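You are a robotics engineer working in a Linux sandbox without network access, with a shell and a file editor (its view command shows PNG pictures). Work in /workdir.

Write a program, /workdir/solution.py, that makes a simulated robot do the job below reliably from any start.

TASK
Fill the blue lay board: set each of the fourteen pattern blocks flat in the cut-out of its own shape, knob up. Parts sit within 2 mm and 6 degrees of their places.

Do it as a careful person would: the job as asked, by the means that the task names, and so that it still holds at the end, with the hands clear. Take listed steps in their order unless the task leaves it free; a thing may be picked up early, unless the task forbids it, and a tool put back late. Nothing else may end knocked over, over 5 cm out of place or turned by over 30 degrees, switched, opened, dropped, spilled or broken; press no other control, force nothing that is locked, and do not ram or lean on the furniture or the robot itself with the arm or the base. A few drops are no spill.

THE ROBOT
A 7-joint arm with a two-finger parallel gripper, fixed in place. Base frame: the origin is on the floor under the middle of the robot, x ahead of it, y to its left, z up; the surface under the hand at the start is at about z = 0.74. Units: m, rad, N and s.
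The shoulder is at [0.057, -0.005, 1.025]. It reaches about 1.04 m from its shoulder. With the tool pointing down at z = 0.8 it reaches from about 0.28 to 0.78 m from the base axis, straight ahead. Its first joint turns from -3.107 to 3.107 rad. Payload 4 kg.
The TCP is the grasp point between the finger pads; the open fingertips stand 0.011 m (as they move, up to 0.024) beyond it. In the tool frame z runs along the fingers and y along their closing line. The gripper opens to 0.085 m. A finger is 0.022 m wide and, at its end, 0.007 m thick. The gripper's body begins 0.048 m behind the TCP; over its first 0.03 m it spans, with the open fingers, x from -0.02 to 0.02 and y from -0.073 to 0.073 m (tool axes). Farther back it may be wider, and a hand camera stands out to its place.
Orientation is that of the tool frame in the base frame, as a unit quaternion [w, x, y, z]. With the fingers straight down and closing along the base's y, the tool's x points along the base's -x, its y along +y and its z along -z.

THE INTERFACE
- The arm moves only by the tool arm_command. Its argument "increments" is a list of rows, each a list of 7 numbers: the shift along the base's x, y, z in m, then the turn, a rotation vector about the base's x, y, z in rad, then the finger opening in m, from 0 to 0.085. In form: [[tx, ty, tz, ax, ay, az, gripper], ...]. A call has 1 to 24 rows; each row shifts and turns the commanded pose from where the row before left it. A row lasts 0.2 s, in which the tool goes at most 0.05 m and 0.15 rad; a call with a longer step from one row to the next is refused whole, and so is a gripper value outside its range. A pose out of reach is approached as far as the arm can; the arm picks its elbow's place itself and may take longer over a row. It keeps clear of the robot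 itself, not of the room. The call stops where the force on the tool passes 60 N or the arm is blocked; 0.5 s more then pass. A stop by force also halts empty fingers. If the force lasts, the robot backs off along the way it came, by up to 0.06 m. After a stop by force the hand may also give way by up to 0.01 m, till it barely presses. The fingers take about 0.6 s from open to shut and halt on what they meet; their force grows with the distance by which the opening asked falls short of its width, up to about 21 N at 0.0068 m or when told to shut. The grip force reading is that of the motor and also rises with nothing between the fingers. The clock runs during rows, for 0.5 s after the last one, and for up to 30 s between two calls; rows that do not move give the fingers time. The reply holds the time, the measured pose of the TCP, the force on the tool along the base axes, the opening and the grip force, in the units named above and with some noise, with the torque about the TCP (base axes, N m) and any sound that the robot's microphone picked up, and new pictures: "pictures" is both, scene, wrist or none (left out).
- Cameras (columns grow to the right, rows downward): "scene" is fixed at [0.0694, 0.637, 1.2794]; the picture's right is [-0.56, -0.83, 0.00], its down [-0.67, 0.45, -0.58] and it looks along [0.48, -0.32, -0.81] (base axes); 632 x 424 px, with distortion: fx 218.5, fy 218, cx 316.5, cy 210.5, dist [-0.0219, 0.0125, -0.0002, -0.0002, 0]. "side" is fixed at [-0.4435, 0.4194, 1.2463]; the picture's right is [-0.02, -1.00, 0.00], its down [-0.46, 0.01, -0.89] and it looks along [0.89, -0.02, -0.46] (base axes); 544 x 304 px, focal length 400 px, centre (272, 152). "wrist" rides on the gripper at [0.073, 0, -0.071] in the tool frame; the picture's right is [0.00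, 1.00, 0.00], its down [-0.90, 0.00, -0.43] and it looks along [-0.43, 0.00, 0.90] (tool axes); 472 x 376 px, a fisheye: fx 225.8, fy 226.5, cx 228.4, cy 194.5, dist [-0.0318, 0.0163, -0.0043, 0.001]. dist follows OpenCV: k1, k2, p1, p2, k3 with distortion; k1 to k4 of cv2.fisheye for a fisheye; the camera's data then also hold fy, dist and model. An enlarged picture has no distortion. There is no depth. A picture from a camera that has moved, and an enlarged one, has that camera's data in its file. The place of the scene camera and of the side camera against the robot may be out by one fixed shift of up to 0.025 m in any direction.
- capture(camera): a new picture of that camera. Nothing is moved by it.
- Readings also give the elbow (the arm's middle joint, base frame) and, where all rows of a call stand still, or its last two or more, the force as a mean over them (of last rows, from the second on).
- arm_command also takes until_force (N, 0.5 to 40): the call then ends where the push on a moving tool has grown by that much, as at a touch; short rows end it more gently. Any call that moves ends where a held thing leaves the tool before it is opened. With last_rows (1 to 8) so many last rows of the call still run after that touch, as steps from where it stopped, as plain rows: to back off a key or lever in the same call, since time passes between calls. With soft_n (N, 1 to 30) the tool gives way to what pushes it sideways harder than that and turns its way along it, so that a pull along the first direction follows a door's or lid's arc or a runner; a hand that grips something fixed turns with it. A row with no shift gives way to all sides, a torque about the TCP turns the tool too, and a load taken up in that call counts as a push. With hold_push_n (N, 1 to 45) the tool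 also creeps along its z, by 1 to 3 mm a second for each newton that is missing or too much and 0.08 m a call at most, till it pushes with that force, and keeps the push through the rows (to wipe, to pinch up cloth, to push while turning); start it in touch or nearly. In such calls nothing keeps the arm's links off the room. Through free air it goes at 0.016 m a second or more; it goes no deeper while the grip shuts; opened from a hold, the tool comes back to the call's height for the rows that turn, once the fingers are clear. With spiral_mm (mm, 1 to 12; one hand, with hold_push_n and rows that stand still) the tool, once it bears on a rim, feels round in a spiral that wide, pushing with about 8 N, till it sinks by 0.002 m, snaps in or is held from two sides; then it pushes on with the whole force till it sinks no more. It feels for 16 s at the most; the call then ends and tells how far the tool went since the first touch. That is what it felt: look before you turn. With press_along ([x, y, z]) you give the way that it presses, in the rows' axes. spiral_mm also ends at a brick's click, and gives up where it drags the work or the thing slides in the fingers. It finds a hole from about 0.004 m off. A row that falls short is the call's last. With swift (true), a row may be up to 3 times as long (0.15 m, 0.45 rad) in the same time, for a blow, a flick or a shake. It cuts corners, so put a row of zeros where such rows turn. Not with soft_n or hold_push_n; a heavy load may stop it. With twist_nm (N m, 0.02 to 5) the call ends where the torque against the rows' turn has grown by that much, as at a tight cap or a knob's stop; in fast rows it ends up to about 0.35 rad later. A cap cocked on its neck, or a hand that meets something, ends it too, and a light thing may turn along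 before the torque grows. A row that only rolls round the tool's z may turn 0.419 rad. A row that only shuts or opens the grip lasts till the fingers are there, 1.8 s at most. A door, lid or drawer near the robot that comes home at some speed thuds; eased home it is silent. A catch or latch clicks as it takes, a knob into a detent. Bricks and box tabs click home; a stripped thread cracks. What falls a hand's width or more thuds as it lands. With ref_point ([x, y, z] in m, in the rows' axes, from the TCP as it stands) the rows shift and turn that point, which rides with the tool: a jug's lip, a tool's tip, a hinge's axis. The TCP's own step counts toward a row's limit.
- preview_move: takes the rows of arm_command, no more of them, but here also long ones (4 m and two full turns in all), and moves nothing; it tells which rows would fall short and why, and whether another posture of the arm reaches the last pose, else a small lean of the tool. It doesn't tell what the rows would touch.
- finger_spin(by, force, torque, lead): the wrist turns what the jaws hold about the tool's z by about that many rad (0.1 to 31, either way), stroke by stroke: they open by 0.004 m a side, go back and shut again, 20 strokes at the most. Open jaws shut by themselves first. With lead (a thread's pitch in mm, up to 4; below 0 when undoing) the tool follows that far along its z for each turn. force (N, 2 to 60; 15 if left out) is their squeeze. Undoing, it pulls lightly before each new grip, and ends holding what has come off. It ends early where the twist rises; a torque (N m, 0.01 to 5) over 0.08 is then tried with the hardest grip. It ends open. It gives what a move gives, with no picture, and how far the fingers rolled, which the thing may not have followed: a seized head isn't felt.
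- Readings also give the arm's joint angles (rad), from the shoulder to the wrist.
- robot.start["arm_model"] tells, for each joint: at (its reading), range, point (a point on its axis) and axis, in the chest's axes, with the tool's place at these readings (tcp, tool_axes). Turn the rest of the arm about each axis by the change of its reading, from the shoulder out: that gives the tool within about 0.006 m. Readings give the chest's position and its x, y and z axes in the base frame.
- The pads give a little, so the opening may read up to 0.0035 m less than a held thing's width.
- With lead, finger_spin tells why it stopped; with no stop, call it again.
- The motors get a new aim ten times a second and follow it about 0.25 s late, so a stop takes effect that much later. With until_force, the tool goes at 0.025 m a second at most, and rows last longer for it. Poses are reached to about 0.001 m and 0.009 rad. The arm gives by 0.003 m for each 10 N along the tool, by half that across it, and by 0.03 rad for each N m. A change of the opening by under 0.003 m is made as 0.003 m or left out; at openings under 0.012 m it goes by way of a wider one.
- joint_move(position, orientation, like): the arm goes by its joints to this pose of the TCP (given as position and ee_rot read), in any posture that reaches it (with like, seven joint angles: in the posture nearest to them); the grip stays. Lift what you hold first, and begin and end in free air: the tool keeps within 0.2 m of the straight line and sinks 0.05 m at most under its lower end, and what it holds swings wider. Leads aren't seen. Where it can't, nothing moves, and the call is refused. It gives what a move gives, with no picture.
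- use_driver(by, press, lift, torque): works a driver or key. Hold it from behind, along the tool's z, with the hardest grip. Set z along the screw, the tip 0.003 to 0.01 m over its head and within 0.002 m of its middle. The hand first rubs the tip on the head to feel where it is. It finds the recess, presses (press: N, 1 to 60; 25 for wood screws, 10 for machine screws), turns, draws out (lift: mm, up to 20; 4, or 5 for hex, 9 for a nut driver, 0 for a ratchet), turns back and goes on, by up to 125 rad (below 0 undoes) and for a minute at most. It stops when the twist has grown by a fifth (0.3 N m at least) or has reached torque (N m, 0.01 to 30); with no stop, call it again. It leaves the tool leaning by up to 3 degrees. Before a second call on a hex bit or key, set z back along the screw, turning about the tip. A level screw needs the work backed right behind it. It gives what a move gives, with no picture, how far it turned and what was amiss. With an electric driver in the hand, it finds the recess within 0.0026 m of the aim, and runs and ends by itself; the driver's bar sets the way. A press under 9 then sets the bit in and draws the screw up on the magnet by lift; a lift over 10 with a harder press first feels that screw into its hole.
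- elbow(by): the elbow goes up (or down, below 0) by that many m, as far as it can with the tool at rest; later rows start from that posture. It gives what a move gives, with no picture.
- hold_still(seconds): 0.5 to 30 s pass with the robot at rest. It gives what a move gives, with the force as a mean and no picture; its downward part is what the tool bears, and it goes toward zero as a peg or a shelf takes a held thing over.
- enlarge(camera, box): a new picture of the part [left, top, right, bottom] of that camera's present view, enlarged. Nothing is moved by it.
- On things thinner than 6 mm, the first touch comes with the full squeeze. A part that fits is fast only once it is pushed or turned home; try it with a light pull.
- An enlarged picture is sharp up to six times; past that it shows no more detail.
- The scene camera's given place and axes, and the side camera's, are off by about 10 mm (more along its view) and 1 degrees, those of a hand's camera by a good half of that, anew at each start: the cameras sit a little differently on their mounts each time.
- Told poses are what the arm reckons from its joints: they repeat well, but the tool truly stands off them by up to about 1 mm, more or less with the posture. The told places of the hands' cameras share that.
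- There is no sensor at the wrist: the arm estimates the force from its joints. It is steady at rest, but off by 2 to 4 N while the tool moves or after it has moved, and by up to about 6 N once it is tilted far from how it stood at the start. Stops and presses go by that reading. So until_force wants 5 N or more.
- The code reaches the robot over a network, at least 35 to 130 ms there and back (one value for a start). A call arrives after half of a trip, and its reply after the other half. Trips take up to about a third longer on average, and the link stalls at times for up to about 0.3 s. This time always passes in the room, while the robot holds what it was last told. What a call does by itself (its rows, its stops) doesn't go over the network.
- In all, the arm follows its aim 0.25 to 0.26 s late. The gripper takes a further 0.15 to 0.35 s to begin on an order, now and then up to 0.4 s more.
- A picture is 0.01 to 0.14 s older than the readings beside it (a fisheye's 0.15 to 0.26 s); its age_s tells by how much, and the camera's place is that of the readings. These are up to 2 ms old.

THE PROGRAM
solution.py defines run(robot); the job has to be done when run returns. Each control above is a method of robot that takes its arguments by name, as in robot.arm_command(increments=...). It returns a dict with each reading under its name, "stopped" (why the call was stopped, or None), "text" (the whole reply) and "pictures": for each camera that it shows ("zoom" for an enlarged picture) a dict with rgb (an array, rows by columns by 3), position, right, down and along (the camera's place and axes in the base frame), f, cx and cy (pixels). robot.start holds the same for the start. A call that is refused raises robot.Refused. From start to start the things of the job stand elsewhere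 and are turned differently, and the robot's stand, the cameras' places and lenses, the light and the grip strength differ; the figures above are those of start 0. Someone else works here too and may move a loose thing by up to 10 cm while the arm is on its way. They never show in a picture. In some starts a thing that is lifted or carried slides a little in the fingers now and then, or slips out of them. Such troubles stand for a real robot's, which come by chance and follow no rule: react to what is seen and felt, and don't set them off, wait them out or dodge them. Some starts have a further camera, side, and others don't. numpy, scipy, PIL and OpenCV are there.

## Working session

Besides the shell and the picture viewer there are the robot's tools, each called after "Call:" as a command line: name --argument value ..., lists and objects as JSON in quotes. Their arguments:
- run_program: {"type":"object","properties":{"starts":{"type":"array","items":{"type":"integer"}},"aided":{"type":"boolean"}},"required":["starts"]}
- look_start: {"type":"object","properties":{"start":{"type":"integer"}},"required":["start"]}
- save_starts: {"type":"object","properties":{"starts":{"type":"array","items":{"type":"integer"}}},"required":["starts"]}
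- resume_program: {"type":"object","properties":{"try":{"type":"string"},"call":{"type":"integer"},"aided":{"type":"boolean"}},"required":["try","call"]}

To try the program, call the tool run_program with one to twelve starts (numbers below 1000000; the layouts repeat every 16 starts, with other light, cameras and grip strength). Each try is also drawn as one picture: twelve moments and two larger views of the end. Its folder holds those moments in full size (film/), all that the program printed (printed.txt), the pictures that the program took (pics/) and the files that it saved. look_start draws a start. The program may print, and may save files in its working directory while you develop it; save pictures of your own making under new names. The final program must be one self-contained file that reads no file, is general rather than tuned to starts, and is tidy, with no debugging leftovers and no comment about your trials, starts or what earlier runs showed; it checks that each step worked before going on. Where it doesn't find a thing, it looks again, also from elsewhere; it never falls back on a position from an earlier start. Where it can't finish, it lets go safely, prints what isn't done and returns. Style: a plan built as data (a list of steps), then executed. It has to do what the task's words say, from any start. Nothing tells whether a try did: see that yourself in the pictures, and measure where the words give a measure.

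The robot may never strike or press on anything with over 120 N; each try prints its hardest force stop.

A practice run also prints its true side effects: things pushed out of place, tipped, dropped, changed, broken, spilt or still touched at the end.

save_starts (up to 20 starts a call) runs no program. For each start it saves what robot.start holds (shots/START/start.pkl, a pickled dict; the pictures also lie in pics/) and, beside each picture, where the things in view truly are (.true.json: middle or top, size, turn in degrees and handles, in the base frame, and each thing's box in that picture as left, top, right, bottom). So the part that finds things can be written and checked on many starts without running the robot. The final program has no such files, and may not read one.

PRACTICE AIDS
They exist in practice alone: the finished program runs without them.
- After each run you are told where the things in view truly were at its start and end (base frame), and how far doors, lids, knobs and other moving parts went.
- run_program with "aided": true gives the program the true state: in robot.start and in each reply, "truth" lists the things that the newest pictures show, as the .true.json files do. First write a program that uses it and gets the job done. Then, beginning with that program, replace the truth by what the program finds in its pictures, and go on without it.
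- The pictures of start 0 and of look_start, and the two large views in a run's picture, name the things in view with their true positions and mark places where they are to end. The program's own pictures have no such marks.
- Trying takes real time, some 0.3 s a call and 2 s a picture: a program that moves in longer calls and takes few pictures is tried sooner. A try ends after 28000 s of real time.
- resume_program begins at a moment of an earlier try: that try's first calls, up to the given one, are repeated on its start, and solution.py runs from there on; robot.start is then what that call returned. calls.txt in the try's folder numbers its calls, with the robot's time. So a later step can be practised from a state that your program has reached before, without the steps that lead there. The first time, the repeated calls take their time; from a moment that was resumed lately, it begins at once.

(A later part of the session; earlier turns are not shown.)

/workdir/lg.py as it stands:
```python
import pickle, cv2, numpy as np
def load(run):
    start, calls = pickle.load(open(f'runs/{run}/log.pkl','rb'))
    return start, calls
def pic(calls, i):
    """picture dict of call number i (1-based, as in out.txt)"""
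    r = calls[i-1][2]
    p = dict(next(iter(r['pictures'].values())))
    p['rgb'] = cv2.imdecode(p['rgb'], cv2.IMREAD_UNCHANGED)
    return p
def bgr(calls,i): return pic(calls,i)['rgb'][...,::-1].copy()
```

Call:
run_program --starts '[4003,4004,4006,4007,4008,4009,4010,4011]'

```text
start 4003: the program ran to its end; ended at 531 s after 474 calls; force stops 0; side effects: none; picture: runs/028_start4003/film.png
truly, at the start (base frame, m): skirt block middle [0.621, -0.288, 0.753], turned 131.0 degrees; skirt block middle [0.347, 0.218, 0.753], turned 70.0 degrees; bodice block middle [0.5, -0.57, 0.753], turned 21.0 degrees; bodice block middle [0.611, 0.353, 0.753], turned -114.0 degrees; bodice block middle [0.661, -0.054, 0.753], turned -57.0 degrees; bodice block middle [0.46, -0.312, 0.753], turned 104.0 degrees; sleeve block middle [0.445, 0.326, 0.753], turned -158.0 degrees; sleeve block middle [0.424, -0.437, 0.753], turned 87.0 degrees; yoke block middle [0.452, 0.218, 0.753], turned -92.0 degrees; collar block middle [0.629, -0.415, 0.753], turned 148.0 degrees; facing block middle [0.555, 0.249, 0.753], turned -159.0 degrees; pocket block middle [0.537, -0.399, 0.753], turned 32.0 degrees; cuff block middle [0.311, -0.264, 0.753], turned -132.0 degrees; cuff block middle [0.326, 0.403, 0.753], turned -48.0 degrees
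truly, at the end (base frame, m): skirt block middle [0.435, 0.071, 0.767], turned -90.0 degrees; skirt block middle [0.433, 0.006, 0.767], turned 90.0 degrees; bodice block middle [0.541, 0.08, 0.767], turned -90.0 degrees; bodice block middle [0.541, 0.02, 0.767], turned -90.0 degrees; bodice block middle [0.542, -0.039, 0.767], turned -90.0 degrees; bodice block middle [0.542, -0.097, 0.767], turned -90.0 degrees; sleeve block middle [0.52, -0.167, 0.767], turned -90.0 degrees; sleeve block middle [0.467, -0.069, 0.767], turned -90.0 degrees; yoke block middle [0.567, -0.166, 0.767], turned -90.0 degrees; collar block middle [0.419, -0.068, 0.767], turned -90.0 degrees; facing block middle [0.465, -0.135, 0.767], turned -90.0 degrees; pocket block middle [0.465, -0.184, 0.767], turned -90.0 degrees; cuff block middle [0.419, -0.147, 0.767], turned -90.0 degrees; cuff block middle [0.383, -0.058, 0.767], turned -90.0 degrees; lay board middle [0.475, -0.048, 0.749], turned -90.0 degrees
All 14 blocks lie in their cut-outs.

start 4004: the program ran to its end; ended at 517 s after 471 calls; force stops 0; side effects: none; picture: runs/028_start4004/film.png
truly, at the start (base frame, m): skirt block middle [0.716, 0.247, 0.753], turned 99.0 degrees; skirt block middle [0.182, 0.497, 0.753], turned 42.0 degrees; bodice block middle [0.595, 0.183, 0.753], turned 6.0 degrees; bodice block middle [0.193, 0.664, 0.753], turned 95.0 degrees; bodice block middle [0.158, 0.784, 0.753], turned 84.0 degrees; bodice block middle [0.586, 0.057, 0.753], turned -143.0 degrees; sleeve block middle [0.028, 0.565, 0.753], turned 54.0 degrees; sleeve block middle [0.692, 0.079, 0.753], turned 99.0 degrees; yoke block middle [0.079, 0.474, 0.753], turned 104.0 degrees; collar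 block middle [0.34, 0.218, 0.753], turned 51.0 degrees; facing block middle [0.294, 0.566, 0.753], turned -16.0 degrees; pocket block middle [0.807, 0.093, 0.753], turned 5.0 degrees; cuff block middle [0.652, -0.045, 0.753], turned -76.0 degrees; cuff block middle [0.075, 0.652, 0.753], turned 127.0 degrees; lay board middle [0.441, 0.373, 0.749], turned -45.0 degrees
truly, at the end (base frame, m): skirt block middle [0.328, 0.428, 0.767], turned -45.0 degrees; skirt block middle [0.373, 0.381, 0.767], turned 135.0 degrees; bodice block middle [0.397, 0.509, 0.767], turned -45.0 degrees; bodice block middle [0.439, 0.467, 0.767], turned -45.0 degrees; bodice block middle [0.482, 0.426, 0.767], turned -45.0 degrees; bodice block middle [0.522, 0.385, 0.767], turned -45.0 degrees; sleeve block middle [0.449, 0.351, 0.767], turned -45.0 degrees; sleeve block middle [0.557, 0.32, 0.767], turned -45.0 degrees; yoke block middle [0.59, 0.354, 0.767], turned -45.0 degrees; collar block middle [0.416, 0.318, 0.767], turned -45.0 degrees; facing block middle [0.495, 0.303, 0.767], turned -45.0 degrees; pocket block middle [0.53, 0.269, 0.767], turned -45.0 degrees; cuff block middle [0.383, 0.301, 0.767], turned -45.0 degrees; cuff block middle [0.471, 0.263, 0.767], turned -45.0 degrees; lay board middle [0.441, 0.373, 0.749], turned -45.0 degrees
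All 14 blocks lie in their cut-outs.

start 4006: the program ran to its end; ended at 600 s after 535 calls; force stops 0; side effects: none; picture: runs/028_start4006/film.png
truly, at the start (base frame, m): skirt block middle [0.65, 0.245, 0.753], turned 100.0 degrees; skirt block middle [0.178, 0.309, 0.753], turned -121.0 degrees; bodice block middle [0.515, 0.021, 0.753], turned 84.0 degrees; bodice block middle [0.246, 0.672, 0.753], turned 130.0 degrees; bodice block middle [0.361, 0.636, 0.753], turned 27.0 degrees; bodice block middle [0.427, 0.09, 0.753], turned -1.0 degrees; sleeve block middle [0.139, 0.79, 0.753], turned 9.0 degrees; sleeve block middle [0.682, 0.042, 0.753], turned 19.0 degrees; yoke block middle [0.444, 0.545, 0.753], turned -142.0 degrees; collar block middle [0.535, 0.454, 0.753], turned 115.0 degrees; facing block middle [0.094, 0.597, 0.753], turned -17.0 degrees; pocket block middle [0.736, 0.176, 0.753], turned -16.0 degrees; cuff block middle [0.515, 0.177, 0.753], turned -109.0 degrees; cuff block middle [0.091, 0.693, 0.753], turned 145.0 degrees; lay board middle [0.37, 0.373, 0.749], turned -45.0 degrees
truly, at the end (base frame, m): skirt block middle [0.257, 0.428, 0.767], turned -45.0 degrees; skirt block middle [0.302, 0.381, 0.767], turned 135.0 degrees; bodice block middle [0.326, 0.51, 0.767], turned -45.0 degrees; bodice block middle [0.369, 0.467, 0.767], turned -45.0 degrees; bodice block middle [0.411, 0.426, 0.767], turned -45.0 degrees; bodice block middle [0.452, 0.385, 0.767], turned -45.0 degrees; sleeve block middle [0.486, 0.32, 0.767], turned -45.0 degrees; sleeve block middle [0.379, 0.352, 0.767], turned -45.0 degrees; yoke block middle [0.519, 0.354, 0.767], turned -44.0 degrees; collar block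 middle [0.344, 0.319, 0.767], turned -45.0 degrees; facing block middle [0.424, 0.304, 0.767], turned -45.0 degrees; pocket block middle [0.459, 0.269, 0.767], turned -45.0 degrees; cuff block middle [0.4, 0.263, 0.767], turned -45.0 degrees; cuff block middle [0.312, 0.301, 0.767], turned -45.0 degrees; lay board middle [0.37, 0.373, 0.749], turned -45.0 degrees
pick: a block was moved
identify: no block where one was expected
All 14 blocks lie in their cut-outs.

start 4007: the program ran to its end; ended at 534 s after 479 calls; force stops 0; side effects: none; picture: runs/028_start4007/film.png
truly, at the start (base frame, m): skirt block middle [0.712, -0.276, 0.753], turned 114.0 degrees; skirt block middle [0.516, 0.321, 0.753], turned -94.0 degrees; bodice block middle [0.484, -0.388, 0.753], turned -90.0 degrees; bodice block middle [0.465, 0.555, 0.753], turned -107.0 degrees; bodice block middle [0.649, 0.38, 0.753], turned -77.0 degrees; bodice block middle [0.446, -0.087, 0.753], turned 81.0 degrees; sleeve block middle [0.451, 0.195, 0.753], turned -128.0 degrees; sleeve block middle [0.603, -0.45, 0.753], turned 77.0 degrees; yoke block middle [0.779, 0.274, 0.753], turned -95.0 degrees; collar block middle [0.543, -0.307, 0.753], turned -93.0 degrees; facing block middle [0.455, 0.399, 0.753], turned 77.0 degrees; pocket block middle [0.447, -0.173, 0.753], turned -55.0 degrees; cuff block middle [0.706, -0.368, 0.753], turned 158.0 degrees; cuff block middle [0.752, 0.493, 0.753], turned -7.0 degrees; lay board middle [0.625, 0.052, 0.749], turned -90.0 degrees
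truly, at the end (base frame, m): skirt block middle [0.585, 0.171, 0.767], turned -90.0 degrees; skirt block middle [0.583, 0.107, 0.767], turned 90.0 degrees; bodice block middle [0.692, 0.18, 0.767], turned -90.0 degrees; bodice block middle [0.691, 0.12, 0.767], turned -90.0 degrees; bodice block middle [0.692, 0.061, 0.767], turned -90.0 degrees; bodice block middle [0.691, 0.003, 0.767], turned -90.0 degrees; sleeve block middle [0.67, -0.066, 0.767], turned -90.0 degrees; sleeve block middle [0.617, 0.031, 0.767], turned -90.0 degrees; yoke block middle [0.717, -0.067, 0.767], turned -90.0 degrees; collar block middle [0.568, 0.032, 0.767], turned -90.0 degrees; facing block middle [0.615, -0.036, 0.767], turned -90.0 degrees; pocket block middle [0.615, -0.083, 0.767], turned -90.0 degrees; cuff block middle [0.569, -0.048, 0.767], turned -90.0 degrees; cuff block middle [0.534, 0.042, 0.767], turned -90.0 degrees; lay board middle [0.625, 0.052, 0.749], turned -90.0 degrees
All 14 blocks lie in their cut-outs.

start 4008: the program ran to its end; ended at 592 s after 527 calls; force stops 0; side effects: none; picture: runs/028_start4008/film.png
truly, at the start (base frame, m): skirt block middle [0.618, -0.081, 0.753], turned 80.0 degrees; skirt block middle [0.224, 0.27, 0.753], turned 45.0 degrees; bodice block middle [0.837, 0.115, 0.753], turned -121.0 degrees; bodice block middle [0.323, 0.578, 0.753], turned -110.0 degrees; bodice block middle [0.161, 0.772, 0.753], turned -138.0 degrees; bodice block middle [0.461, 0.009, 0.753], turned 43.0 degrees; sleeve block middle [0.147, 0.579, 0.753], turned -126.0 degrees; sleeve block middle [0.594, 0.386, 0.753], turned -136.0 degrees; yoke block middle [0.139, 0.428, 0.753], turned 65.0 degrees; collar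 block middle [0.686, 0.278, 0.753], turned -57.0 degrees; facing block middle [0.258, 0.714, 0.753], turned 131.0 degrees; pocket block middle [0.524, 0.119, 0.753], turned 71.0 degrees; cuff block middle [0.674, 0.043, 0.753], turned 147.0 degrees; cuff block middle [0.244, 0.508, 0.753], turned -23.0 degrees
truly, at the end (base frame, m): skirt block middle [0.292, 0.393, 0.767], turned -45.0 degrees; skirt block middle [0.338, 0.346, 0.767], turned 135.0 degrees; bodice block middle [0.362, 0.475, 0.767], turned -45.0 degrees; bodice block middle [0.404, 0.433, 0.767], turned -45.0 degrees; bodice block middle [0.445, 0.391, 0.767], turned -45.0 degrees; bodice block middle [0.488, 0.35, 0.767], turned -45.0 degrees; sleeve block middle [0.521, 0.285, 0.767], turned -45.0 degrees; sleeve block middle [0.414, 0.316, 0.767], turned -45.0 degrees; yoke block middle [0.554, 0.318, 0.767], turned -45.0 degrees; collar block middle [0.381, 0.282, 0.767], turned -45.0 degrees; facing block middle [0.46, 0.268, 0.767], turned -45.0 degrees; pocket block middle [0.495, 0.234, 0.767], turned -45.0 degrees; cuff block middle [0.348, 0.265, 0.767], turned -45.0 degrees; cuff block middle [0.437, 0.227, 0.767], turned -45.0 degrees; lay board middle [0.405, 0.337, 0.749], turned -45.0 degrees
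pick: a block slipped out of the fingers
All 14 blocks lie in their cut-outs.

start 4009: the program ran to its end; ended at 774 s after 625 calls; force stops 0; side effects: none; picture: runs/028_start4009/film.png
truly, at the start (base frame, m): skirt block middle [0.635, 0.236, 0.753], turned -28.0 degrees; skirt block middle [0.128, 0.652, 0.753], turned 148.0 degrees; bodice block middle [0.593, 0.011, 0.753], turned -151.0 degrees; bodice block middle [0.263, 0.744, 0.753], turned -119.0 degrees; bodice block middle [0.423, 0.618, 0.753], turned 51.0 degrees; bodice block middle [0.512, 0.094, 0.753], turned -18.0 degrees; sleeve block middle [0.252, 0.586, 0.753], turned -107.0 degrees; sleeve block middle [0.732, -0.056, 0.753], turned 174.0 degrees; yoke block middle [0.378, 0.712, 0.753], turned -46.0 degrees; collar block middle [0.649, 0.079, 0.753], turned -17.0 degrees; facing block middle [0.197, 0.504, 0.753], turned 12.0 degrees; pocket block middle [0.784, 0.129, 0.753], turned 129.0 degrees; cuff block middle [0.703, 0.328, 0.753], turned -40.0 degrees; cuff block middle [0.045, 0.695, 0.753], turned 164.0 degrees; lay board middle [0.441, 0.373, 0.749], turned -45.0 degrees
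truly, at the end (base frame, m): skirt block middle [0.328, 0.428, 0.767], turned -45.0 degrees; skirt block middle [0.373, 0.381, 0.767], turned 135.0 degrees; bodice block middle [0.397, 0.51, 0.767], turned -45.0 degrees; bodice block middle [0.439, 0.468, 0.767], turned -45.0 degrees; bodice block middle [0.481, 0.427, 0.767], turned -45.0 degrees; bodice block middle [0.522, 0.385, 0.767], turned -45.0 degrees; sleeve block middle [0.449, 0.352, 0.767], turned -45.0 degrees; sleeve block middle [0.557, 0.321, 0.767], turned -45.0 degrees; yoke block middle [0.59, 0.354, 0.767], turned -45.0 degrees; collar block middle [0.415, 0.317, 0.767], turned -45.0 degrees; facing block middle [0.495, 0.304, 0.767], turned -45.0 degrees; pocket block middle [0.53, 0.27, 0.767], turned -45.0 degrees; cuff block middle [0.472, 0.262, 0.767], turned -45.0 degrees; cuff block middle [0.383, 0.301, 0.767], turned -45.0 degrees; lay board middle [0.441, 0.373, 0.749], turned -45.0 degrees
bring_over: a block slipped out of the fingers
identify: a block lies on its side
identify: no block where one was expected
identify: no block where one was expected
identify: no block where one was expected
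bring_near: a block slipped out of the fingers
identify: no block where one was expected
identify: no block where one was expected
All 14 blocks lie in their cut-outs.

start 4010: the program ran to its end; ended at 473 s after 456 calls; force stops 0; side effects: none; picture: runs/028_start4010/film.png
truly, at the start (base frame, m): skirt block middle [0.575, -0.182, 0.753], turned -73.0 degrees; skirt block middle [0.388, 0.316, 0.753], turned 88.0 degrees; bodice block middle [0.427, -0.284, 0.753], turned -116.0 degrees; bodice block middle [0.325, 0.413, 0.753], turned 167.0 degrees; bodice block middle [0.652, 0.13, 0.753], turned -21.0 degrees; bodice block middle [0.336, -0.423, 0.753], turned -106.0 degrees; sleeve block middle [0.345, 0.515, 0.753], turned 38.0 degrees; sleeve block middle [0.636, -0.311, 0.753], turned 164.0 degrees; yoke block middle [0.305, 0.184, 0.753], turned -70.0 degrees; collar block middle [0.531, -0.298, 0.753], turned -71.0 degrees; facing block middle [0.556, 0.552, 0.753], turned -64.0 degrees; pocket block middle [0.495, -0.423, 0.753], turned -73.0 degrees; cuff block middle [0.462, -0.187, 0.753], turned 49.0 degrees; cuff block middle [0.569, 0.29, 0.753], turned 41.0 degrees; lay board middle [0.475, 0.052, 0.749], turned -90.0 degrees
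truly, at the end (base frame, m): skirt block middle [0.434, 0.171, 0.767], turned -90.0 degrees; skirt block middle [0.434, 0.107, 0.767], turned 90.0 degrees; bodice block middle [0.541, 0.18, 0.767], turned -90.0 degrees; bodice block middle [0.542, 0.12, 0.767], turned -90.0 degrees; bodice block middle [0.542, 0.061, 0.767], turned -90.0 degrees; bodice block middle [0.542, 0.003, 0.767], turned -90.0 degrees; sleeve block middle [0.521, -0.067, 0.767], turned -90.0 degrees; sleeve block middle [0.466, 0.031, 0.767], turned -90.0 degrees; yoke block middle [0.567, -0.066, 0.767], turned -90.0 degrees; collar block middle [0.418, 0.031, 0.767], turned -90.0 degrees; facing block middle [0.465, -0.035, 0.767], turned -90.0 degrees; pocket block middle [0.465, -0.084, 0.767], turned -90.0 degrees; cuff block middle [0.383, 0.042, 0.767], turned -90.0 degrees; cuff block middle [0.419, -0.048, 0.767], turned -90.0 degrees; lay board middle [0.475, 0.052, 0.749], turned -90.0 degrees
All 14 blocks lie in their cut-outs.

start 4011: the program ran to its end; ended at 498 s after 462 calls; force stops 0; side effects: none; picture: runs/028_start4011/film.png
truly, at the start (base frame, m): skirt block middle [0.391, -0.346, 0.753], turned 97.0 degrees; skirt block middle [0.293, -0.054, 0.753], turned -179.0 degrees; bodice block middle [0.297, -0.18, 0.753], turned -157.0 degrees; bodice block middle [0.572, 0.354, 0.753], turned -94.0 degrees; bodice block middle [0.518, 0.144, 0.753], turned -66.0 degrees; bodice block middle [0.482, -0.452, 0.753], turned -152.0 degrees; sleeve block middle [0.413, 0.257, 0.753], turned -175.0 degrees; sleeve block middle [0.641, -0.357, 0.753], turned -88.0 degrees; yoke block middle [0.453, 0.422, 0.753], turned -87.0 degrees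; collar block middle [0.607, -0.466, 0.753], turned 71.0 degrees; facing block middle [0.292, 0.261, 0.753], turned -82.0 degrees; pocket block middle [0.529, -0.326, 0.753], turned 101.0 degrees; cuff block middle [0.646, -0.138, 0.753], turned 158.0 degrees; cuff block middle [0.396, 0.156, 0.753], turned -20.0 degrees; lay board middle [0.475, -0.098, 0.749], turned -90.0 degrees
truly, at the end (base frame, m): skirt block middle [0.434, 0.021, 0.767], turned -90.0 degrees; skirt block middle [0.433, -0.044, 0.767], turned 90.0 degrees; bodice block middle [0.541, 0.031, 0.767], turned -90.0 degrees; bodice block middle [0.541, -0.029, 0.767], turned -90.0 degrees; bodice block middle [0.541, -0.089, 0.767], turned -90.0 degrees; bodice block middle [0.541, -0.147, 0.767], turned -90.0 degrees; sleeve block middle [0.521, -0.217, 0.767], turned -90.0 degrees; sleeve block middle [0.467, -0.119, 0.767], turned -90.0 degrees; yoke block middle [0.568, -0.217, 0.767], turned -90.0 degrees; collar block middle [0.418, -0.118, 0.767], turned -90.0 degrees; facing block middle [0.464, -0.185, 0.767], turned -90.0 degrees; pocket block middle [0.465, -0.234, 0.767], turned -90.0 degrees; cuff block middle [0.419, -0.198, 0.767], turned -90.0 degrees; cuff block middle [0.383, -0.108, 0.767], turned -90.0 degrees; lay board middle [0.475, -0.098, 0.749], turned -90.0 degrees
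All 14 blocks lie in their cut-outs.
```

```bash
cd /workdir && md5sum solution.py runs/028_start4009/solution.py
```

```text
2543ec91eb9f19cce5e303bf959b9e1e  solution.py
2543ec91eb9f19cce5e303bf959b9e1e  runs/028_start4009/solution.py
```

View /workdir/runs/028_start4009/film.png

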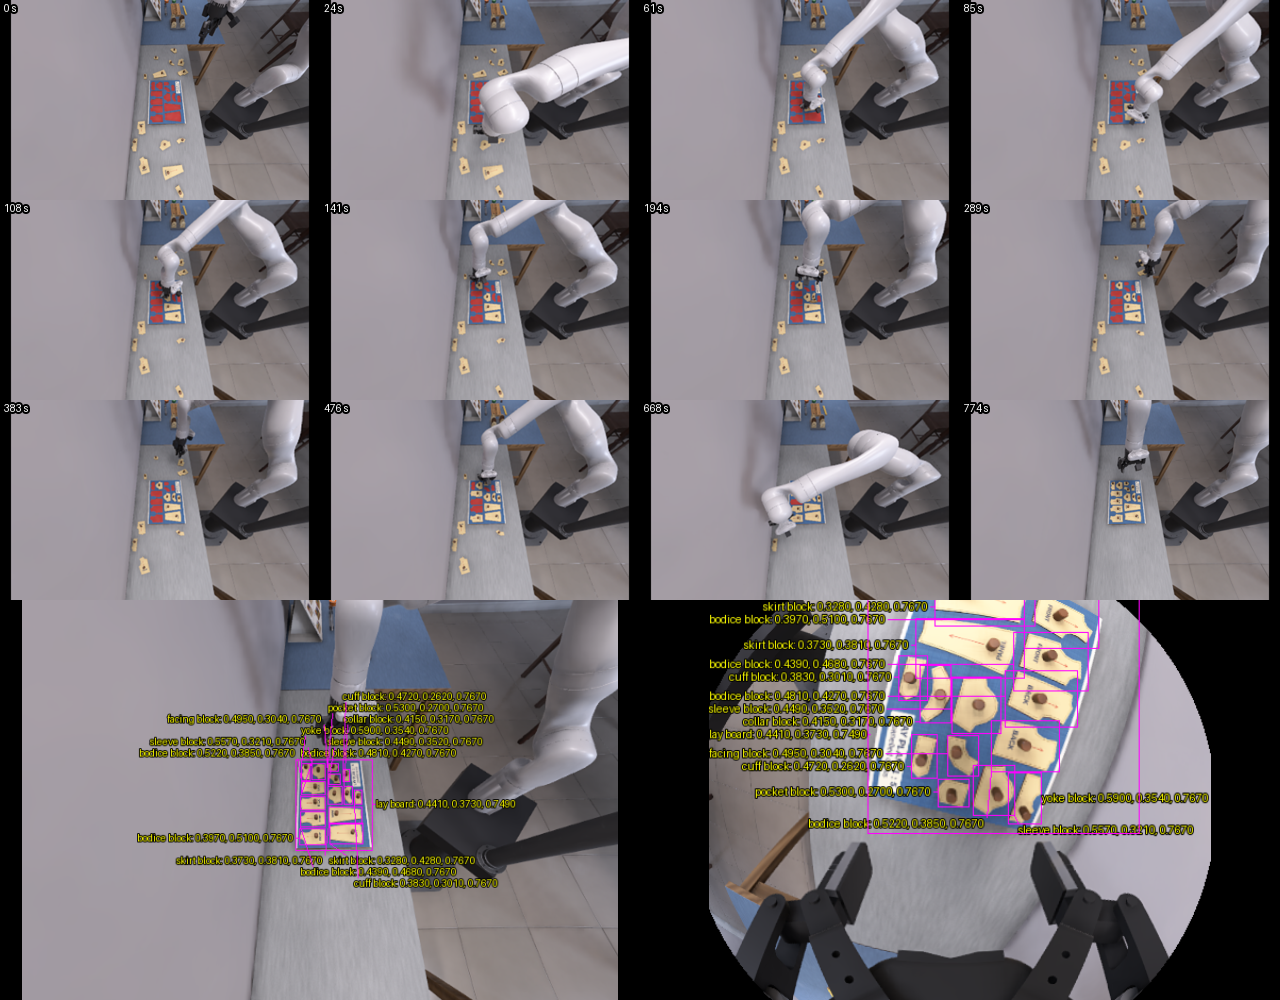

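Call:
run_program --starts '[4012,4013,4014,4015,4016,4017,4018,4021]'

```text
start 4012: the program ran to its end; ended at 550 s after 504 calls; force stops 0; side effects: none; picture: runs/029_start4012/film.png
truly, at the start (base frame, m): skirt block middle [0.805, 0.049, 0.753], turned -128.0 degrees; skirt block middle [0.219, 0.528, 0.753], turned -95.0 degrees; bodice block middle [0.579, -0.017, 0.753], turned -154.0 degrees; bodice block middle [0.273, 0.666, 0.753], turned -30.0 degrees; bodice block middle [0.091, 0.635, 0.753], turned -2.0 degrees; bodice block middle [0.556, 0.118, 0.753], turned 54.0 degrees; sleeve block middle [0.345, 0.601, 0.753], turned 122.0 degrees; sleeve block middle [0.631, 0.243, 0.753], turned 30.0 degrees; yoke block middle [0.227, 0.276, 0.753], turned 110.0 degrees; collar block middle [0.443, 0.066, 0.753], turned -103.0 degrees; facing block middle [0.144, 0.725, 0.753], turned 88.0 degrees; pocket block middle [0.673, 0.1, 0.753], turned -168.0 degrees; cuff block middle [0.643, -0.145, 0.753], turned -44.0 degrees; cuff block middle [0.036, 0.486, 0.753], turned 74.0 degrees; lay board middle [0.405, 0.337, 0.749], turned -45.0 degrees
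truly, at the end (base frame, m): skirt block middle [0.292, 0.393, 0.767], turned -45.0 degrees; skirt block middle [0.337, 0.346, 0.767], turned 135.0 degrees; bodice block middle [0.362, 0.474, 0.767], turned -45.0 degrees; bodice block middle [0.404, 0.433, 0.767], turned -45.0 degrees; bodice block middle [0.446, 0.391, 0.767], turned -45.0 degrees; bodice block middle [0.487, 0.35, 0.767], turned -45.0 degrees; sleeve block middle [0.414, 0.316, 0.767], turned -45.0 degrees; sleeve block middle [0.521, 0.285, 0.767], turned -45.0 degrees; yoke block middle [0.555, 0.319, 0.767], turned -45.0 degrees; collar block middle [0.38, 0.283, 0.767], turned -45.0 degrees; facing block middle [0.459, 0.268, 0.767], turned -45.0 degrees; pocket block middle [0.495, 0.235, 0.767], turned -45.0 degrees; cuff block middle [0.436, 0.228, 0.767], turned -45.0 degrees; cuff block middle [0.347, 0.265, 0.767], turned -45.0 degrees; lay board middle [0.405, 0.337, 0.749], turned -45.0 degrees
insert: something is in the way over a cut-out
All 14 blocks lie in their cut-outs.

start 4013: the program ran to its end; ended at 553 s after 509 calls; force stops 0; side effects: none; picture: runs/029_start4013/film.png
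truly, at the start (base frame, m): skirt block middle [0.568, 0.265, 0.753], turned -20.0 degrees; skirt block middle [0.06, 0.541, 0.753], turned 1.0 degrees; bodice block middle [0.705, 0.211, 0.753], turned -77.0 degrees; bodice block middle [0.236, 0.683, 0.753], turned 176.0 degrees; bodice block middle [-0.076, 0.617, 0.753], turned -127.0 degrees; bodice block middle [0.621, 0.003, 0.753], turned 139.0 degrees; sleeve block middle [0.152, 0.313, 0.753], turned 96.0 degrees; sleeve block middle [0.551, 0.44, 0.753], turned 54.0 degrees; yoke block middle [0.189, 0.592, 0.753], turned -34.0 degrees; collar block middle [0.248, 0.238, 0.753], turned 157.0 degrees; facing block middle [0.081, 0.669, 0.753], turned 62.0 degrees; pocket block middle [0.534, 0.114, 0.753], turned -81.0 degrees; cuff block middle [0.456, 0.15, 0.753], turned -127.0 degrees; cuff block middle [0.003, 0.738, 0.753], turned 49.0 degrees; lay board middle [0.334, 0.408, 0.749], turned -45.0 degrees
truly, at the end (base frame, m): skirt block middle [0.222, 0.464, 0.767], turned -45.0 degrees; skirt block middle [0.267, 0.417, 0.767], turned 135.0 degrees; bodice block middle [0.291, 0.545, 0.767], turned -45.0 degrees; bodice block middle [0.333, 0.503, 0.767], turned -45.0 degrees; bodice block middle [0.375, 0.461, 0.767], turned -45.0 degrees; bodice block middle [0.416, 0.421, 0.767], turned -45.0 degrees; sleeve block middle [0.45, 0.356, 0.767], turned -45.0 degrees; sleeve block middle [0.344, 0.387, 0.767], turned -45.0 degrees; yoke block middle [0.484, 0.389, 0.767], turned -45.0 degrees; collar block middle [0.309, 0.354, 0.767], turned -45.0 degrees; facing block middle [0.389, 0.339, 0.767], turned -45.0 degrees; pocket block middle [0.424, 0.304, 0.767], turned -45.0 degrees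; cuff block middle [0.276, 0.335, 0.767], turned -45.0 degrees; cuff block middle [0.366, 0.297, 0.767], turned -45.0 degrees; lay board middle [0.334, 0.408, 0.749], turned -45.0 degrees
bring_over: a block slipped out of the fingers
identify: no block where one was expected
All 14 blocks lie in their cut-outs.

start 4014: the program ran to its end; ended at 516 s after 487 calls; force stops 0; side effects: none; picture: runs/029_start4014/film.png
truly, at the start (base frame, m): skirt block middle [0.766, 0.134, 0.753], turned -140.0 degrees; skirt block middle [0.171, 0.414, 0.753], turned -158.0 degrees; bodice block middle [0.852, -0.001, 0.753], turned -120.0 degrees; bodice block middle [0.331, 0.594, 0.753], turned -15.0 degrees; bodice block middle [0.52, 0.56, 0.753], turned 5.0 degrees; bodice block middle [0.722, 0.269, 0.753], turned 159.0 degrees; sleeve block middle [0.209, 0.605, 0.753], turned -148.0 degrees; sleeve block middle [0.655, 0.101, 0.753], turned -10.0 degrees; yoke block middle [0.266, 0.478, 0.753], turned 159.0 degrees; collar block middle [0.711, -0.03, 0.753], turned 82.0 degrees; facing block middle [0.161, 0.672, 0.753], turned 2.0 degrees; pocket block middle [0.593, 0.039, 0.753], turned -25.0 degrees; cuff block middle [0.47, 0.089, 0.753], turned -105.0 degrees; cuff block middle [0.447, 0.609, 0.753], turned -126.0 degrees
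truly, at the end (base frame, m): skirt block middle [0.363, 0.393, 0.767], turned -45.0 degrees; skirt block middle [0.408, 0.346, 0.767], turned 135.0 degrees; bodice block middle [0.433, 0.475, 0.767], turned -45.0 degrees; bodice block middle [0.475, 0.432, 0.767], turned -45.0 degrees; bodice block middle [0.517, 0.391, 0.767], turned -45.0 degrees; bodice block middle [0.557, 0.349, 0.767], turned -45.0 degrees; sleeve block middle [0.485, 0.316, 0.767], turned -46.0 degrees; sleeve block middle [0.592, 0.285, 0.767], turned -45.0 degrees; yoke block middle [0.626, 0.318, 0.767], turned -45.0 degrees; collar block middle [0.451, 0.283, 0.767], turned -45.0 degrees; facing block middle [0.53, 0.268, 0.767], turned -45.0 degrees; pocket block middle [0.566, 0.234, 0.767], turned -45.0 degrees; cuff block middle [0.418, 0.265, 0.767], turned -45.0 degrees; cuff block middle [0.507, 0.228, 0.767], turned -45.0 degrees; lay board middle [0.476, 0.337, 0.749], turned -45.0 degrees
All 14 blocks lie in their cut-outs.

start 4015: the program ran to its end; ended at 532 s after 475 calls; force stops 0; side effects: none; picture: runs/029_start4015/film.png
truly, at the start (base frame, m): skirt block middle [0.691, 0.216, 0.753], turned -39.0 degrees; skirt block middle [0.073, 0.464, 0.753], turned -103.0 degrees; bodice block middle [0.689, -0.021, 0.753], turned 53.0 degrees; bodice block middle [0.267, 0.675, 0.753], turned 134.0 degrees; bodice block middle [0.548, 0.432, 0.753], turned 40.0 degrees; bodice block middle [0.495, 0.002, 0.753], turned -170.0 degrees; sleeve block middle [0.219, 0.449, 0.753], turned -158.0 degrees; sleeve block middle [0.807, -0.001, 0.753], turned -152.0 degrees; yoke block middle [0.293, 0.606, 0.753], turned 61.0 degrees; collar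 block middle [0.578, 0.062, 0.753], turned 125.0 degrees; facing block middle [0.091, 0.619, 0.753], turned 80.0 degrees; pocket block middle [0.743, 0.103, 0.753], turned -162.0 degrees; cuff block middle [0.687, -0.165, 0.753], turned -103.0 degrees; cuff block middle [0.449, 0.524, 0.753], turned -16.0 degrees; lay board middle [0.441, 0.302, 0.749], turned -45.0 degrees
truly, at the end (base frame, m): skirt block middle [0.327, 0.357, 0.767], turned -45.0 degrees; skirt block middle [0.372, 0.311, 0.767], turned 135.0 degrees; bodice block middle [0.397, 0.44, 0.767], turned -45.0 degrees; bodice block middle [0.439, 0.397, 0.767], turned -45.0 degrees; bodice block middle [0.481, 0.355, 0.767], turned -45.0 degrees; bodice block middle [0.523, 0.314, 0.767], turned -45.0 degrees; sleeve block middle [0.45, 0.281, 0.767], turned -45.0 degrees; sleeve block middle [0.556, 0.25, 0.767], turned -45.0 degrees; yoke block middle [0.59, 0.283, 0.767], turned -45.0 degrees; collar block middle [0.415, 0.247, 0.767], turned -45.0 degrees; facing block middle [0.494, 0.233, 0.767], turned -45.0 degrees; pocket block middle [0.529, 0.199, 0.767], turned -45.0 degrees; cuff block middle [0.472, 0.192, 0.767], turned -45.0 degrees; cuff block middle [0.382, 0.23, 0.767], turned -44.0 degrees; lay board middle [0.441, 0.302, 0.749], turned -45.0 degrees
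identify: no block where one was expected
All 14 blocks lie in their cut-outs.

start 4016: the program ran to its end; ended at 479 s after 465 calls; force stops 0; side effects: none; picture: runs/029_start4016/film.png
truly, at the start (base frame, m): skirt block middle [0.584, 0.226, 0.753], turned -50.0 degrees; skirt block middle [0.096, 0.44, 0.753], turned 132.0 degrees; bodice block middle [0.346, 0.154, 0.753], turned -136.0 degrees; bodice block middle [0.268, 0.705, 0.753], turned -60.0 degrees; bodice block middle [0.41, 0.583, 0.753], turned 31.0 degrees; bodice block middle [0.639, -0.048, 0.753], turned -58.0 degrees; sleeve block middle [0.119, 0.643, 0.753], turned 92.0 degrees; sleeve block middle [0.734, 0.155, 0.753], turned -30.0 degrees; yoke block middle [0.198, 0.518, 0.753], turned 168.0 degrees; collar block middle [0.619, 0.378, 0.753], turned 32.0 degrees; facing block middle [0.149, 0.345, 0.753], turned -25.0 degrees; pocket block middle [0.538, 0.067, 0.753], turned 176.0 degrees; cuff block middle [0.493, 0.01, 0.753], turned -94.0 degrees; cuff block middle [0.244, 0.585, 0.753], turned -99.0 degrees; lay board middle [0.37, 0.373, 0.749], turned -45.0 degrees
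truly, at the end (base frame, m): skirt block middle [0.257, 0.428, 0.767], turned -45.0 degrees; skirt block middle [0.302, 0.382, 0.767], turned 135.0 degrees; bodice block middle [0.326, 0.51, 0.767], turned -45.0 degrees; bodice block middle [0.368, 0.468, 0.767], turned -45.0 degrees; bodice block middle [0.41, 0.426, 0.767], turned -45.0 degrees; bodice block middle [0.451, 0.385, 0.767], turned -45.0 degrees; sleeve block middle [0.379, 0.352, 0.767], turned -45.0 degrees; sleeve block middle [0.486, 0.32, 0.767], turned -45.0 degrees; yoke block middle [0.519, 0.354, 0.767], turned -45.0 degrees; collar block middle [0.345, 0.317, 0.767], turned -45.0 degrees; facing block middle [0.424, 0.304, 0.767], turned -45.0 degrees; pocket block middle [0.459, 0.27, 0.767], turned -45.0 degrees; cuff block middle [0.402, 0.262, 0.767], turned -45.0 degrees; cuff block middle [0.312, 0.301, 0.767], turned -45.0 degrees; lay board middle [0.37, 0.373, 0.749], turned -45.0 degrees
All 14 blocks lie in their cut-outs.

start 4017: the program ran to its end; ended at 642 s after 617 calls; force stops 0; side effects: none; picture: runs/029_start4017/film.png
truly, at the start (base frame, m): skirt block middle [0.585, -0.469, 0.753], turned -101.0 degrees; skirt block middle [0.644, 0.461, 0.753], turned -147.0 degrees; bodice block middle [0.356, -0.323, 0.753], turned 151.0 degrees; bodice block middle [0.499, 0.375, 0.753], turned -110.0 degrees; bodice block middle [0.531, 0.27, 0.753], turned -117.0 degrees; bodice block middle [0.406, -0.212, 0.753], turned 98.0 degrees; sleeve block middle [0.397, 0.268, 0.753], turned -177.0 degrees; sleeve block middle [0.66, -0.357, 0.753], turned -146.0 degrees; yoke block middle [0.454, 0.495, 0.753], turned 8.0 degrees; collar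 block middle [0.56, -0.29, 0.753], turned -53.0 degrees; facing block middle [0.371, 0.419, 0.753], turned 105.0 degrees; pocket block middle [0.447, -0.385, 0.753], turned 3.0 degrees; cuff block middle [0.63, -0.253, 0.753], turned -113.0 degrees; cuff block middle [0.305, 0.228, 0.753], turned -115.0 degrees; lay board middle [0.525, 0.002, 0.749], turned -90.0 degrees
truly, at the end (base frame, m): skirt block middle [0.484, 0.121, 0.767], turned -90.0 degrees; skirt block middle [0.484, 0.056, 0.767], turned 90.0 degrees; bodice block middle [0.591, 0.131, 0.767], turned -90.0 degrees; bodice block middle [0.592, 0.07, 0.767], turned -90.0 degrees; bodice block middle [0.592, 0.012, 0.767], turned -90.0 degrees; bodice block middle [0.592, -0.047, 0.767], turned -90.0 degrees; sleeve block middle [0.516, -0.019, 0.767], turned -90.0 degrees; sleeve block middle [0.57, -0.117, 0.767], turned -90.0 degrees; yoke block middle [0.618, -0.117, 0.767], turned -90.0 degrees; collar block middle [0.469, -0.019, 0.767], turned -90.0 degrees; facing block middle [0.514, -0.085, 0.767], turned -90.0 degrees; pocket block middle [0.498, -0.254, 0.752], turned -37.0 degrees; cuff block middle [0.469, -0.098, 0.767], turned -90.0 degrees; cuff block middle [0.434, -0.008, 0.767], turned -90.0 degrees; lay board middle [0.525, 0.002, 0.749], turned -90.0 degrees
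bring_over: a block slipped out of the fingers
identify: no block where one was expected
pick: a block was moved
identify: no block where one was expected
identify: no block where one was expected
identify: no block where one was expected
identify: no block where one was expected
identify: no block where one was expected
identify: no block where one was expected
Not done: no block lies flat in the cut-outs at [[0.516, -0.135]].

start 4018: the program ran to its end; ended at 665 s after 568 calls; force stops 0; side effects: none; picture: runs/029_start4018/film.png
truly, at the start (base frame, m): skirt block middle [0.499, -0.234, 0.753], turned 97.0 degrees; skirt block middle [0.412, 0.355, 0.753], turned -5.0 degrees; bodice block middle [0.364, -0.273, 0.753], turned -8.0 degrees; bodice block middle [0.642, 0.492, 0.753], turned 49.0 degrees; bodice block middle [0.68, 0.319, 0.753], turned -1.0 degrees; bodice block middle [0.551, -0.373, 0.753], turned -21.0 degrees; sleeve block middle [0.477, 0.482, 0.753], turned -115.0 degrees; sleeve block middle [0.638, -0.219, 0.753], turned -109.0 degrees; yoke block middle [0.56, 0.329, 0.753], turned 8.0 degrees; collar block middle [0.363, -0.196, 0.753], turned 5.0 degrees; facing block middle [0.695, 0.214, 0.753], turned -17.0 degrees; pocket block middle [0.664, -0.34, 0.753], turned 70.0 degrees; cuff block middle [0.711, -0.124, 0.753], turned -114.0 degrees; cuff block middle [0.332, 0.387, 0.753], turned -84.0 degrees; lay board middle [0.525, 0.052, 0.749], turned -90.0 degrees
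truly, at the end (base frame, m): skirt block middle [0.484, 0.171, 0.767], turned -90.0 degrees; skirt block middle [0.483, 0.106, 0.767], turned 90.0 degrees; bodice block middle [0.591, 0.18, 0.767], turned -90.0 degrees; bodice block middle [0.591, 0.12, 0.767], turned -90.0 degrees; bodice block middle [0.592, 0.061, 0.767], turned -90.0 degrees; bodice block middle [0.591, 0.003, 0.767], turned -90.0 degrees; sleeve block middle [0.57, -0.067, 0.767], turned -90.0 degrees; sleeve block middle [0.516, 0.031, 0.767], turned -90.0 degrees; yoke block middle [0.617, -0.067, 0.767], turned -90.0 degrees; collar block middle [0.469, 0.03, 0.767], turned -90.0 degrees; facing block middle [0.514, -0.036, 0.767], turned -90.0 degrees; pocket block middle [0.515, -0.083, 0.767], turned -90.0 degrees; cuff block middle [0.469, -0.048, 0.767], turned -90.0 degrees; cuff block middle [0.433, 0.042, 0.767], turned -90.0 degrees; lay board middle [0.525, 0.052, 0.749], turned -90.0 degrees
bring_over: a block slipped out of the fingers
identify: no block where one was expected
bring_near: a block slipped out of the fingers
All 14 blocks lie in their cut-outs.

start 4021: the program ran to its end; ended at 804 s after 739 calls; force stops 0; side effects: none; picture: runs/029_start4021/film.png
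truly, at the start (base frame, m): skirt block middle [0.708, -0.263, 0.753], turned 131.0 degrees; skirt block middle [0.468, 0.229, 0.753], turned -96.0 degrees; bodice block middle [0.42, -0.473, 0.753], turned 110.0 degrees; bodice block middle [0.694, 0.318, 0.753], turned -8.0 degrees; bodice block middle [0.451, 0.355, 0.753], turned 147.0 degrees; bodice block middle [0.434, -0.252, 0.753], turned -145.0 degrees; sleeve block middle [0.421, 0.521, 0.753], turned -157.0 degrees; sleeve block middle [0.61, -0.464, 0.753], turned 8.0 degrees; yoke block middle [0.569, 0.463, 0.753], turned -92.0 degrees; collar block middle [0.401, -0.095, 0.753], turned 113.0 degrees; facing block middle [0.564, 0.351, 0.753], turned 4.0 degrees; pocket block middle [0.56, -0.226, 0.753], turned 22.0 degrees; cuff block middle [0.511, -0.365, 0.753], turned -165.0 degrees; cuff block middle [0.723, 0.453, 0.753], turned 2.0 degrees
truly, at the end (base frame, m): skirt block middle [0.535, 0.121, 0.767], turned -90.0 degrees; skirt block middle [0.534, 0.055, 0.767], turned 90.0 degrees; bodice block middle [0.42, -0.473, 0.753], turned 110.0 degrees; bodice block middle [0.641, 0.07, 0.767], turned -90.0 degrees; bodice block middle [0.642, 0.011, 0.767], turned -90.0 degrees; bodice block middle [0.642, -0.047, 0.767], turned -90.0 degrees; sleeve block middle [0.566, -0.019, 0.767], turned -90.0 degrees; sleeve block middle [0.62, -0.118, 0.767], turned -90.0 degrees; yoke block middle [0.667, -0.117, 0.767], turned -90.0 degrees; collar block middle [0.519, -0.018, 0.767], turned -90.0 degrees; facing block middle [0.564, -0.085, 0.767], turned -90.0 degrees; pocket block middle [0.565, -0.134, 0.767], turned -91.0 degrees; cuff block middle [0.519, -0.098, 0.767], turned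 -90.0 degrees; cuff block middle [0.483, -0.008, 0.767], turned -90.0 degrees; lay board middle [0.575, 0.002, 0.749], turned -90.0 degrees
insert: a block is no longer in the hand as it was
pick: a block was moved
pick: a block was moved
pick: a block was moved
pick: a block was moved
pick: a block was moved
pick: a block was moved
pick: a block was moved
pick: a block was moved
identify: no block where one was expected
Not done: no block lies flat in the cut-outs at [[0.636, 0.133]].
```

View /workdir/runs/029_start4017/film.png

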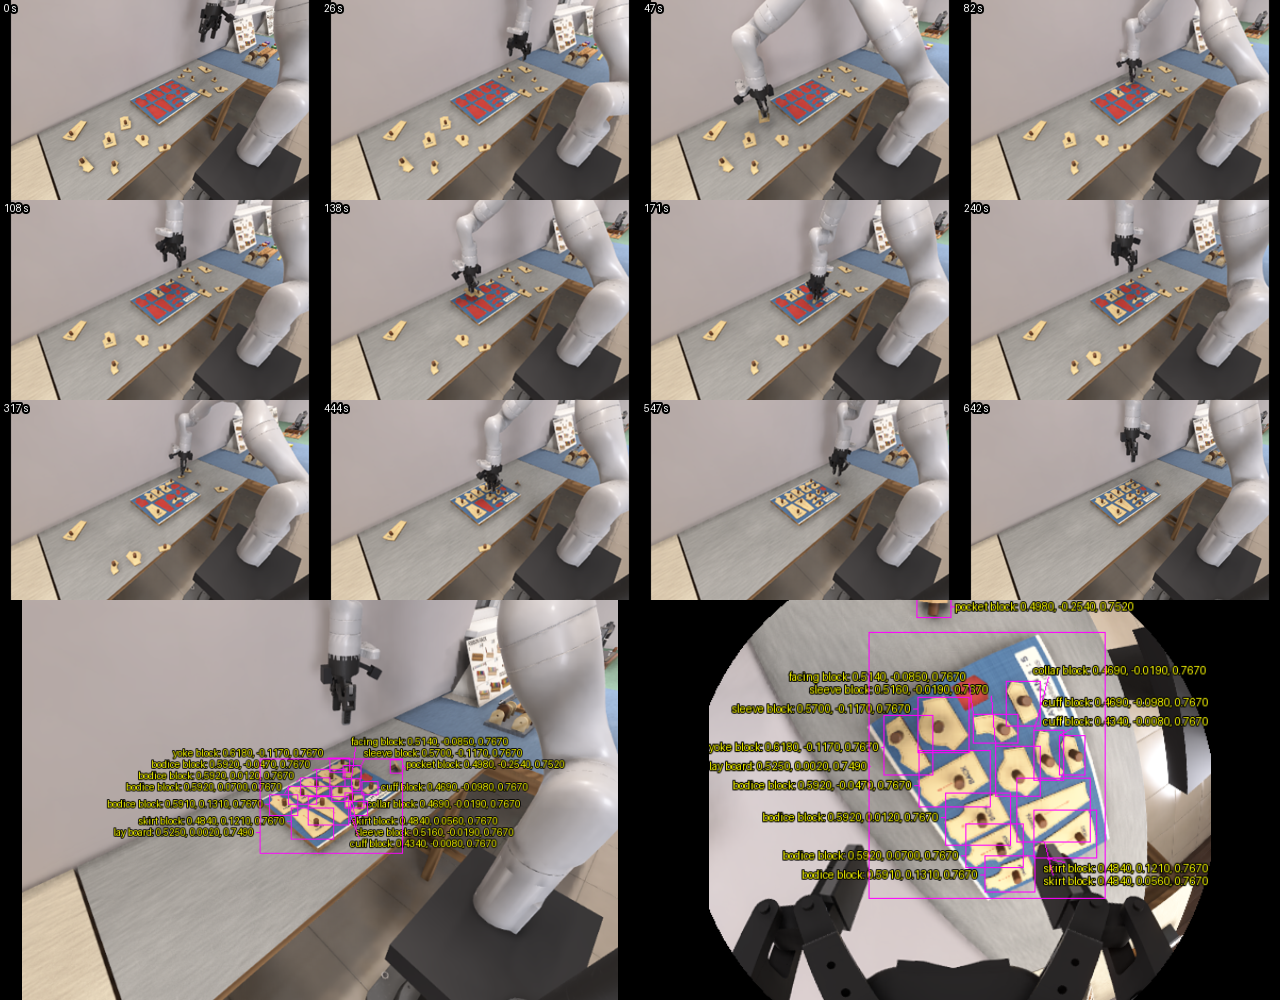

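```bash
cd /workdir && ls runs/029_start4017/pics | tail -30 | tr '\n' ' '; echo; ls runs/029_start4021/pics | wc -l; ls runs/029_start4021/pics | tail -12 | tr '\n' ' '; cat runs/029_start4021/pics/$(ls runs/029_start4021/pics | grep json | tail -1); grep -v preview runs/029_start4021/calls.txt | tail -75 | awk '{printf "%s:%s ", $1, substr($4,1,3)}'; cat tp.py | head -40
```

```text
604_zoom.json 604_zoom.png 608_zoom.json 608_zoom.png 613_zoom.json 613_zoom.png 617_zoom.json 617_zoom.png 621_zoom.json 621_zoom.png 625_zoom.json 625_zoom.png 629_zoom.json 629_zoom.png 633_zoom.json 633_zoom.png 637_wrist.json 637_wrist.png 641_zoom.json 641_zoom.png 645_zoom.json 645_zoom.png 649_zoom.json 649_zoom.png 653_zoom.json 653_zoom.png 657_zoom.json 657_zoom.png 661_zoom.json 661_zoom.png 
394
769_zoom.json 769_zoom.png 773_zoom.json 773_zoom.png 777_zoom.json 777_zoom.png 781_zoom.json 781_zoom.png 785_zoom.json 785_zoom.png 789_zoom.json 789_zoom.png {"position": [0.6099, -0.0834, 0.9436], "right": [1.0, -0.0043, 0.002], "down": [-0.0048, -0.9016, 0.4326], "along": [-0.0001, -0.4326, -0.9016], "f": 503.6, "cx": 240.1, "cy": 428.5, "age_s": 0.236}630:enl 633:arm 634:enl 637:arm 638:enl 639:arm 640:arm 641:arm 642:arm 644:arm 645:arm 646:arm 647:arm 650:arm 651:enl 654:arm 655:enl 656:arm 657:arm 658:arm 659:arm 661:arm 662:enl 663:arm 664:enl 665:arm 666:enl 667:arm 668:arm 669:enl 672:arm 673:enl 676:arm 677:enl 678:arm 679:arm 680:arm 681:arm 683:arm 684:arm 685:arm 686:arm 688:arm 690:arm 691:enl 694:arm 695:enl 696:arm 697:arm 698:arm 699:arm 701:arm 702:enl 703:arm 704:enl 705:arm 706:enl 707:arm 708:arm 709:enl 712:arm 713:cap 716:arm 717:enl 720:arm 721:enl 724:arm 725:enl 728:arm 729:enl 732:arm 733:enl 736:arm 737:enl 739:arm import sys,re
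from lg import *
import sol
from sol import *
def context(run):
    s,c=load(run)
    L=open(f'runs/{run}/out.txt').read().split('\n')
    ml=[l for l in L if ' mount ' in l][0]
    nums=[float(v) for v in re.findall(r'-?\d+\.?\d*(?:e-?\d+)?',ml.split('mount')[1])]
    ov=[int(l.split()[0]) for l in L if ' overview ' in l]
    class R: start=s
    arm=Arm(R); arm.mount=nudge(np.array(nums[:6])*1e-3); arm.tint=np.median([tint_of_grey(pic(c,i)['rgb']) for i in ov],axis=0)
    def view(i):
        j=i-1
        while isinstance(c[j][2],str) or 'position' not in c[j][2]: j-=1
        arm.note(c[j][2]); return arm.view(pic(c,i))
    return c,L,view
if __name__=='__main__':
    ims=[]
    for run,ids in (('010_start0',(460,533,854,1008)),('010_start13',(496,861))):
        c,L,view=context(run)
        for i in ids:
            rgb=cv2.GaussianBlur(view(i).rgb,(0,0),1.2)
            r,g,b,t=channels(rgb)
            ratio=(r-g)/np.maximum(r-b,1)
            im=cv2.applyColorMap(np.clip(ratio*255/0.8,0,255).astype(np.uint8),cv2.COLORMAP_TURBO)
            im[(r-b)<0.1*t]=0
            ims.append(im)
    h=max(i.shape[0] for i in ims); w=max(i.shape[1] for i in ims)
    ims=[np.pad(i,((0,h-i.shape[0]),(0,w-i.shape[1]),(0,0))) for i in ims]
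    out=np.vstack([np.hstack(ims[:3]),np.hstack(ims[3:6])])
    bar=cv2.applyColorMap(np.tile(np.linspace(0,255,out.shape[1]).astype(np.uint8),(24,1)),cv2.COLORMAP_TURBO)
    for k in range(8): cv2.putText(bar,'|%.1f'%(k/10),(int(k/8*out.shape[1]),18),0,0.6,(255,255,255),2)
    cv2.imwrite('/tmp/a.png',np.vstack([out,bar]))
```

```bash
cd /workdir && cat > sheet.py <<'E'
import sys,cv2,glob,json,numpy as np,os
def sheet(files,out,cols=4,w=320,h=300):
    ims=[]
    for f in files:
        im=cv2.imread(f); s=min(w/im.shape[1],h/im.shape[0]); im=cv2.resize(im,None,fx=s,fy=s,interpolation=cv2.INTER_AREA)
        im=np.pad(im,((0,h-im.shape[0]),(0,w-im.shape[1]),(0,0))); cv2.putText(im,os.path.basename(f)[:3],(3,16),0,0.55,(0,0,255),2); ims.append(im)
    while len(ims)%cols: ims.append(np.zeros_like(ims[0]))
    cv2.imwrite(out,np.vstack([np.hstack(ims[i:i+cols]) for i in range(0,len(ims),cols)]))
if __name__=='__main__':
    sheet([glob.glob(f'runs/{sys.argv[1]}/pics/{int(n):03d}_*.png')[0] for n in sys.argv[2:]],'/tmp/a.png')
E
python3 - <<'E'
import glob,json,numpy as np
for run,p in (('029_start4017',(0.498,-0.254)),('029_start4021',(0.42,-0.473))):
    out=[]
    for f in sorted(glob.glob(f'runs/{run}/pics/*_zoom.json')):
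        j=json.load(open(f))
        if np.linalg.norm(np.array(j['position'][:2])-p)<0.11: out.append((f.split('/')[-1][:3],round(j['position'][2],3)))
    print(run,out)
E
```

```text
029_start4017 [('047', 1.009), ('124', 0.901), ('147', 1.009), ('189', 0.933), ('216', 0.934), ('272', 1.009), ('281', 0.935), ('286', 0.933), ('514', 1.009), ('522', 0.934), ('547', 1.009), ('555', 0.933), ('580', 1.008), ('584', 1.008), ('592', 0.934), ('621', 1.009), ('625', 1.009), ('633', 0.934)]
029_start4021 [('365', 0.933), ('369', 0.902), ('398', 0.935), ('403', 0.901), ('432', 0.935), ('436', 0.901), ('465', 0.935), ('470', 0.901), ('498', 0.934), ('503', 0.901), ('531', 0.934), ('536', 0.901), ('564', 0.934), ('569', 0.901), ('597', 0.934), ('602', 0.901), ('630', 0.935)]
```

```bash
cd /workdir && python3 sheet.py 029_start4017 189 216 281 286 522 555 592 633 && cp /tmp/a.png /tmp/b.png && python3 sheet.py 029_start4021 365 369 398 403 432 436 597 602
```

```text
(no output)
```

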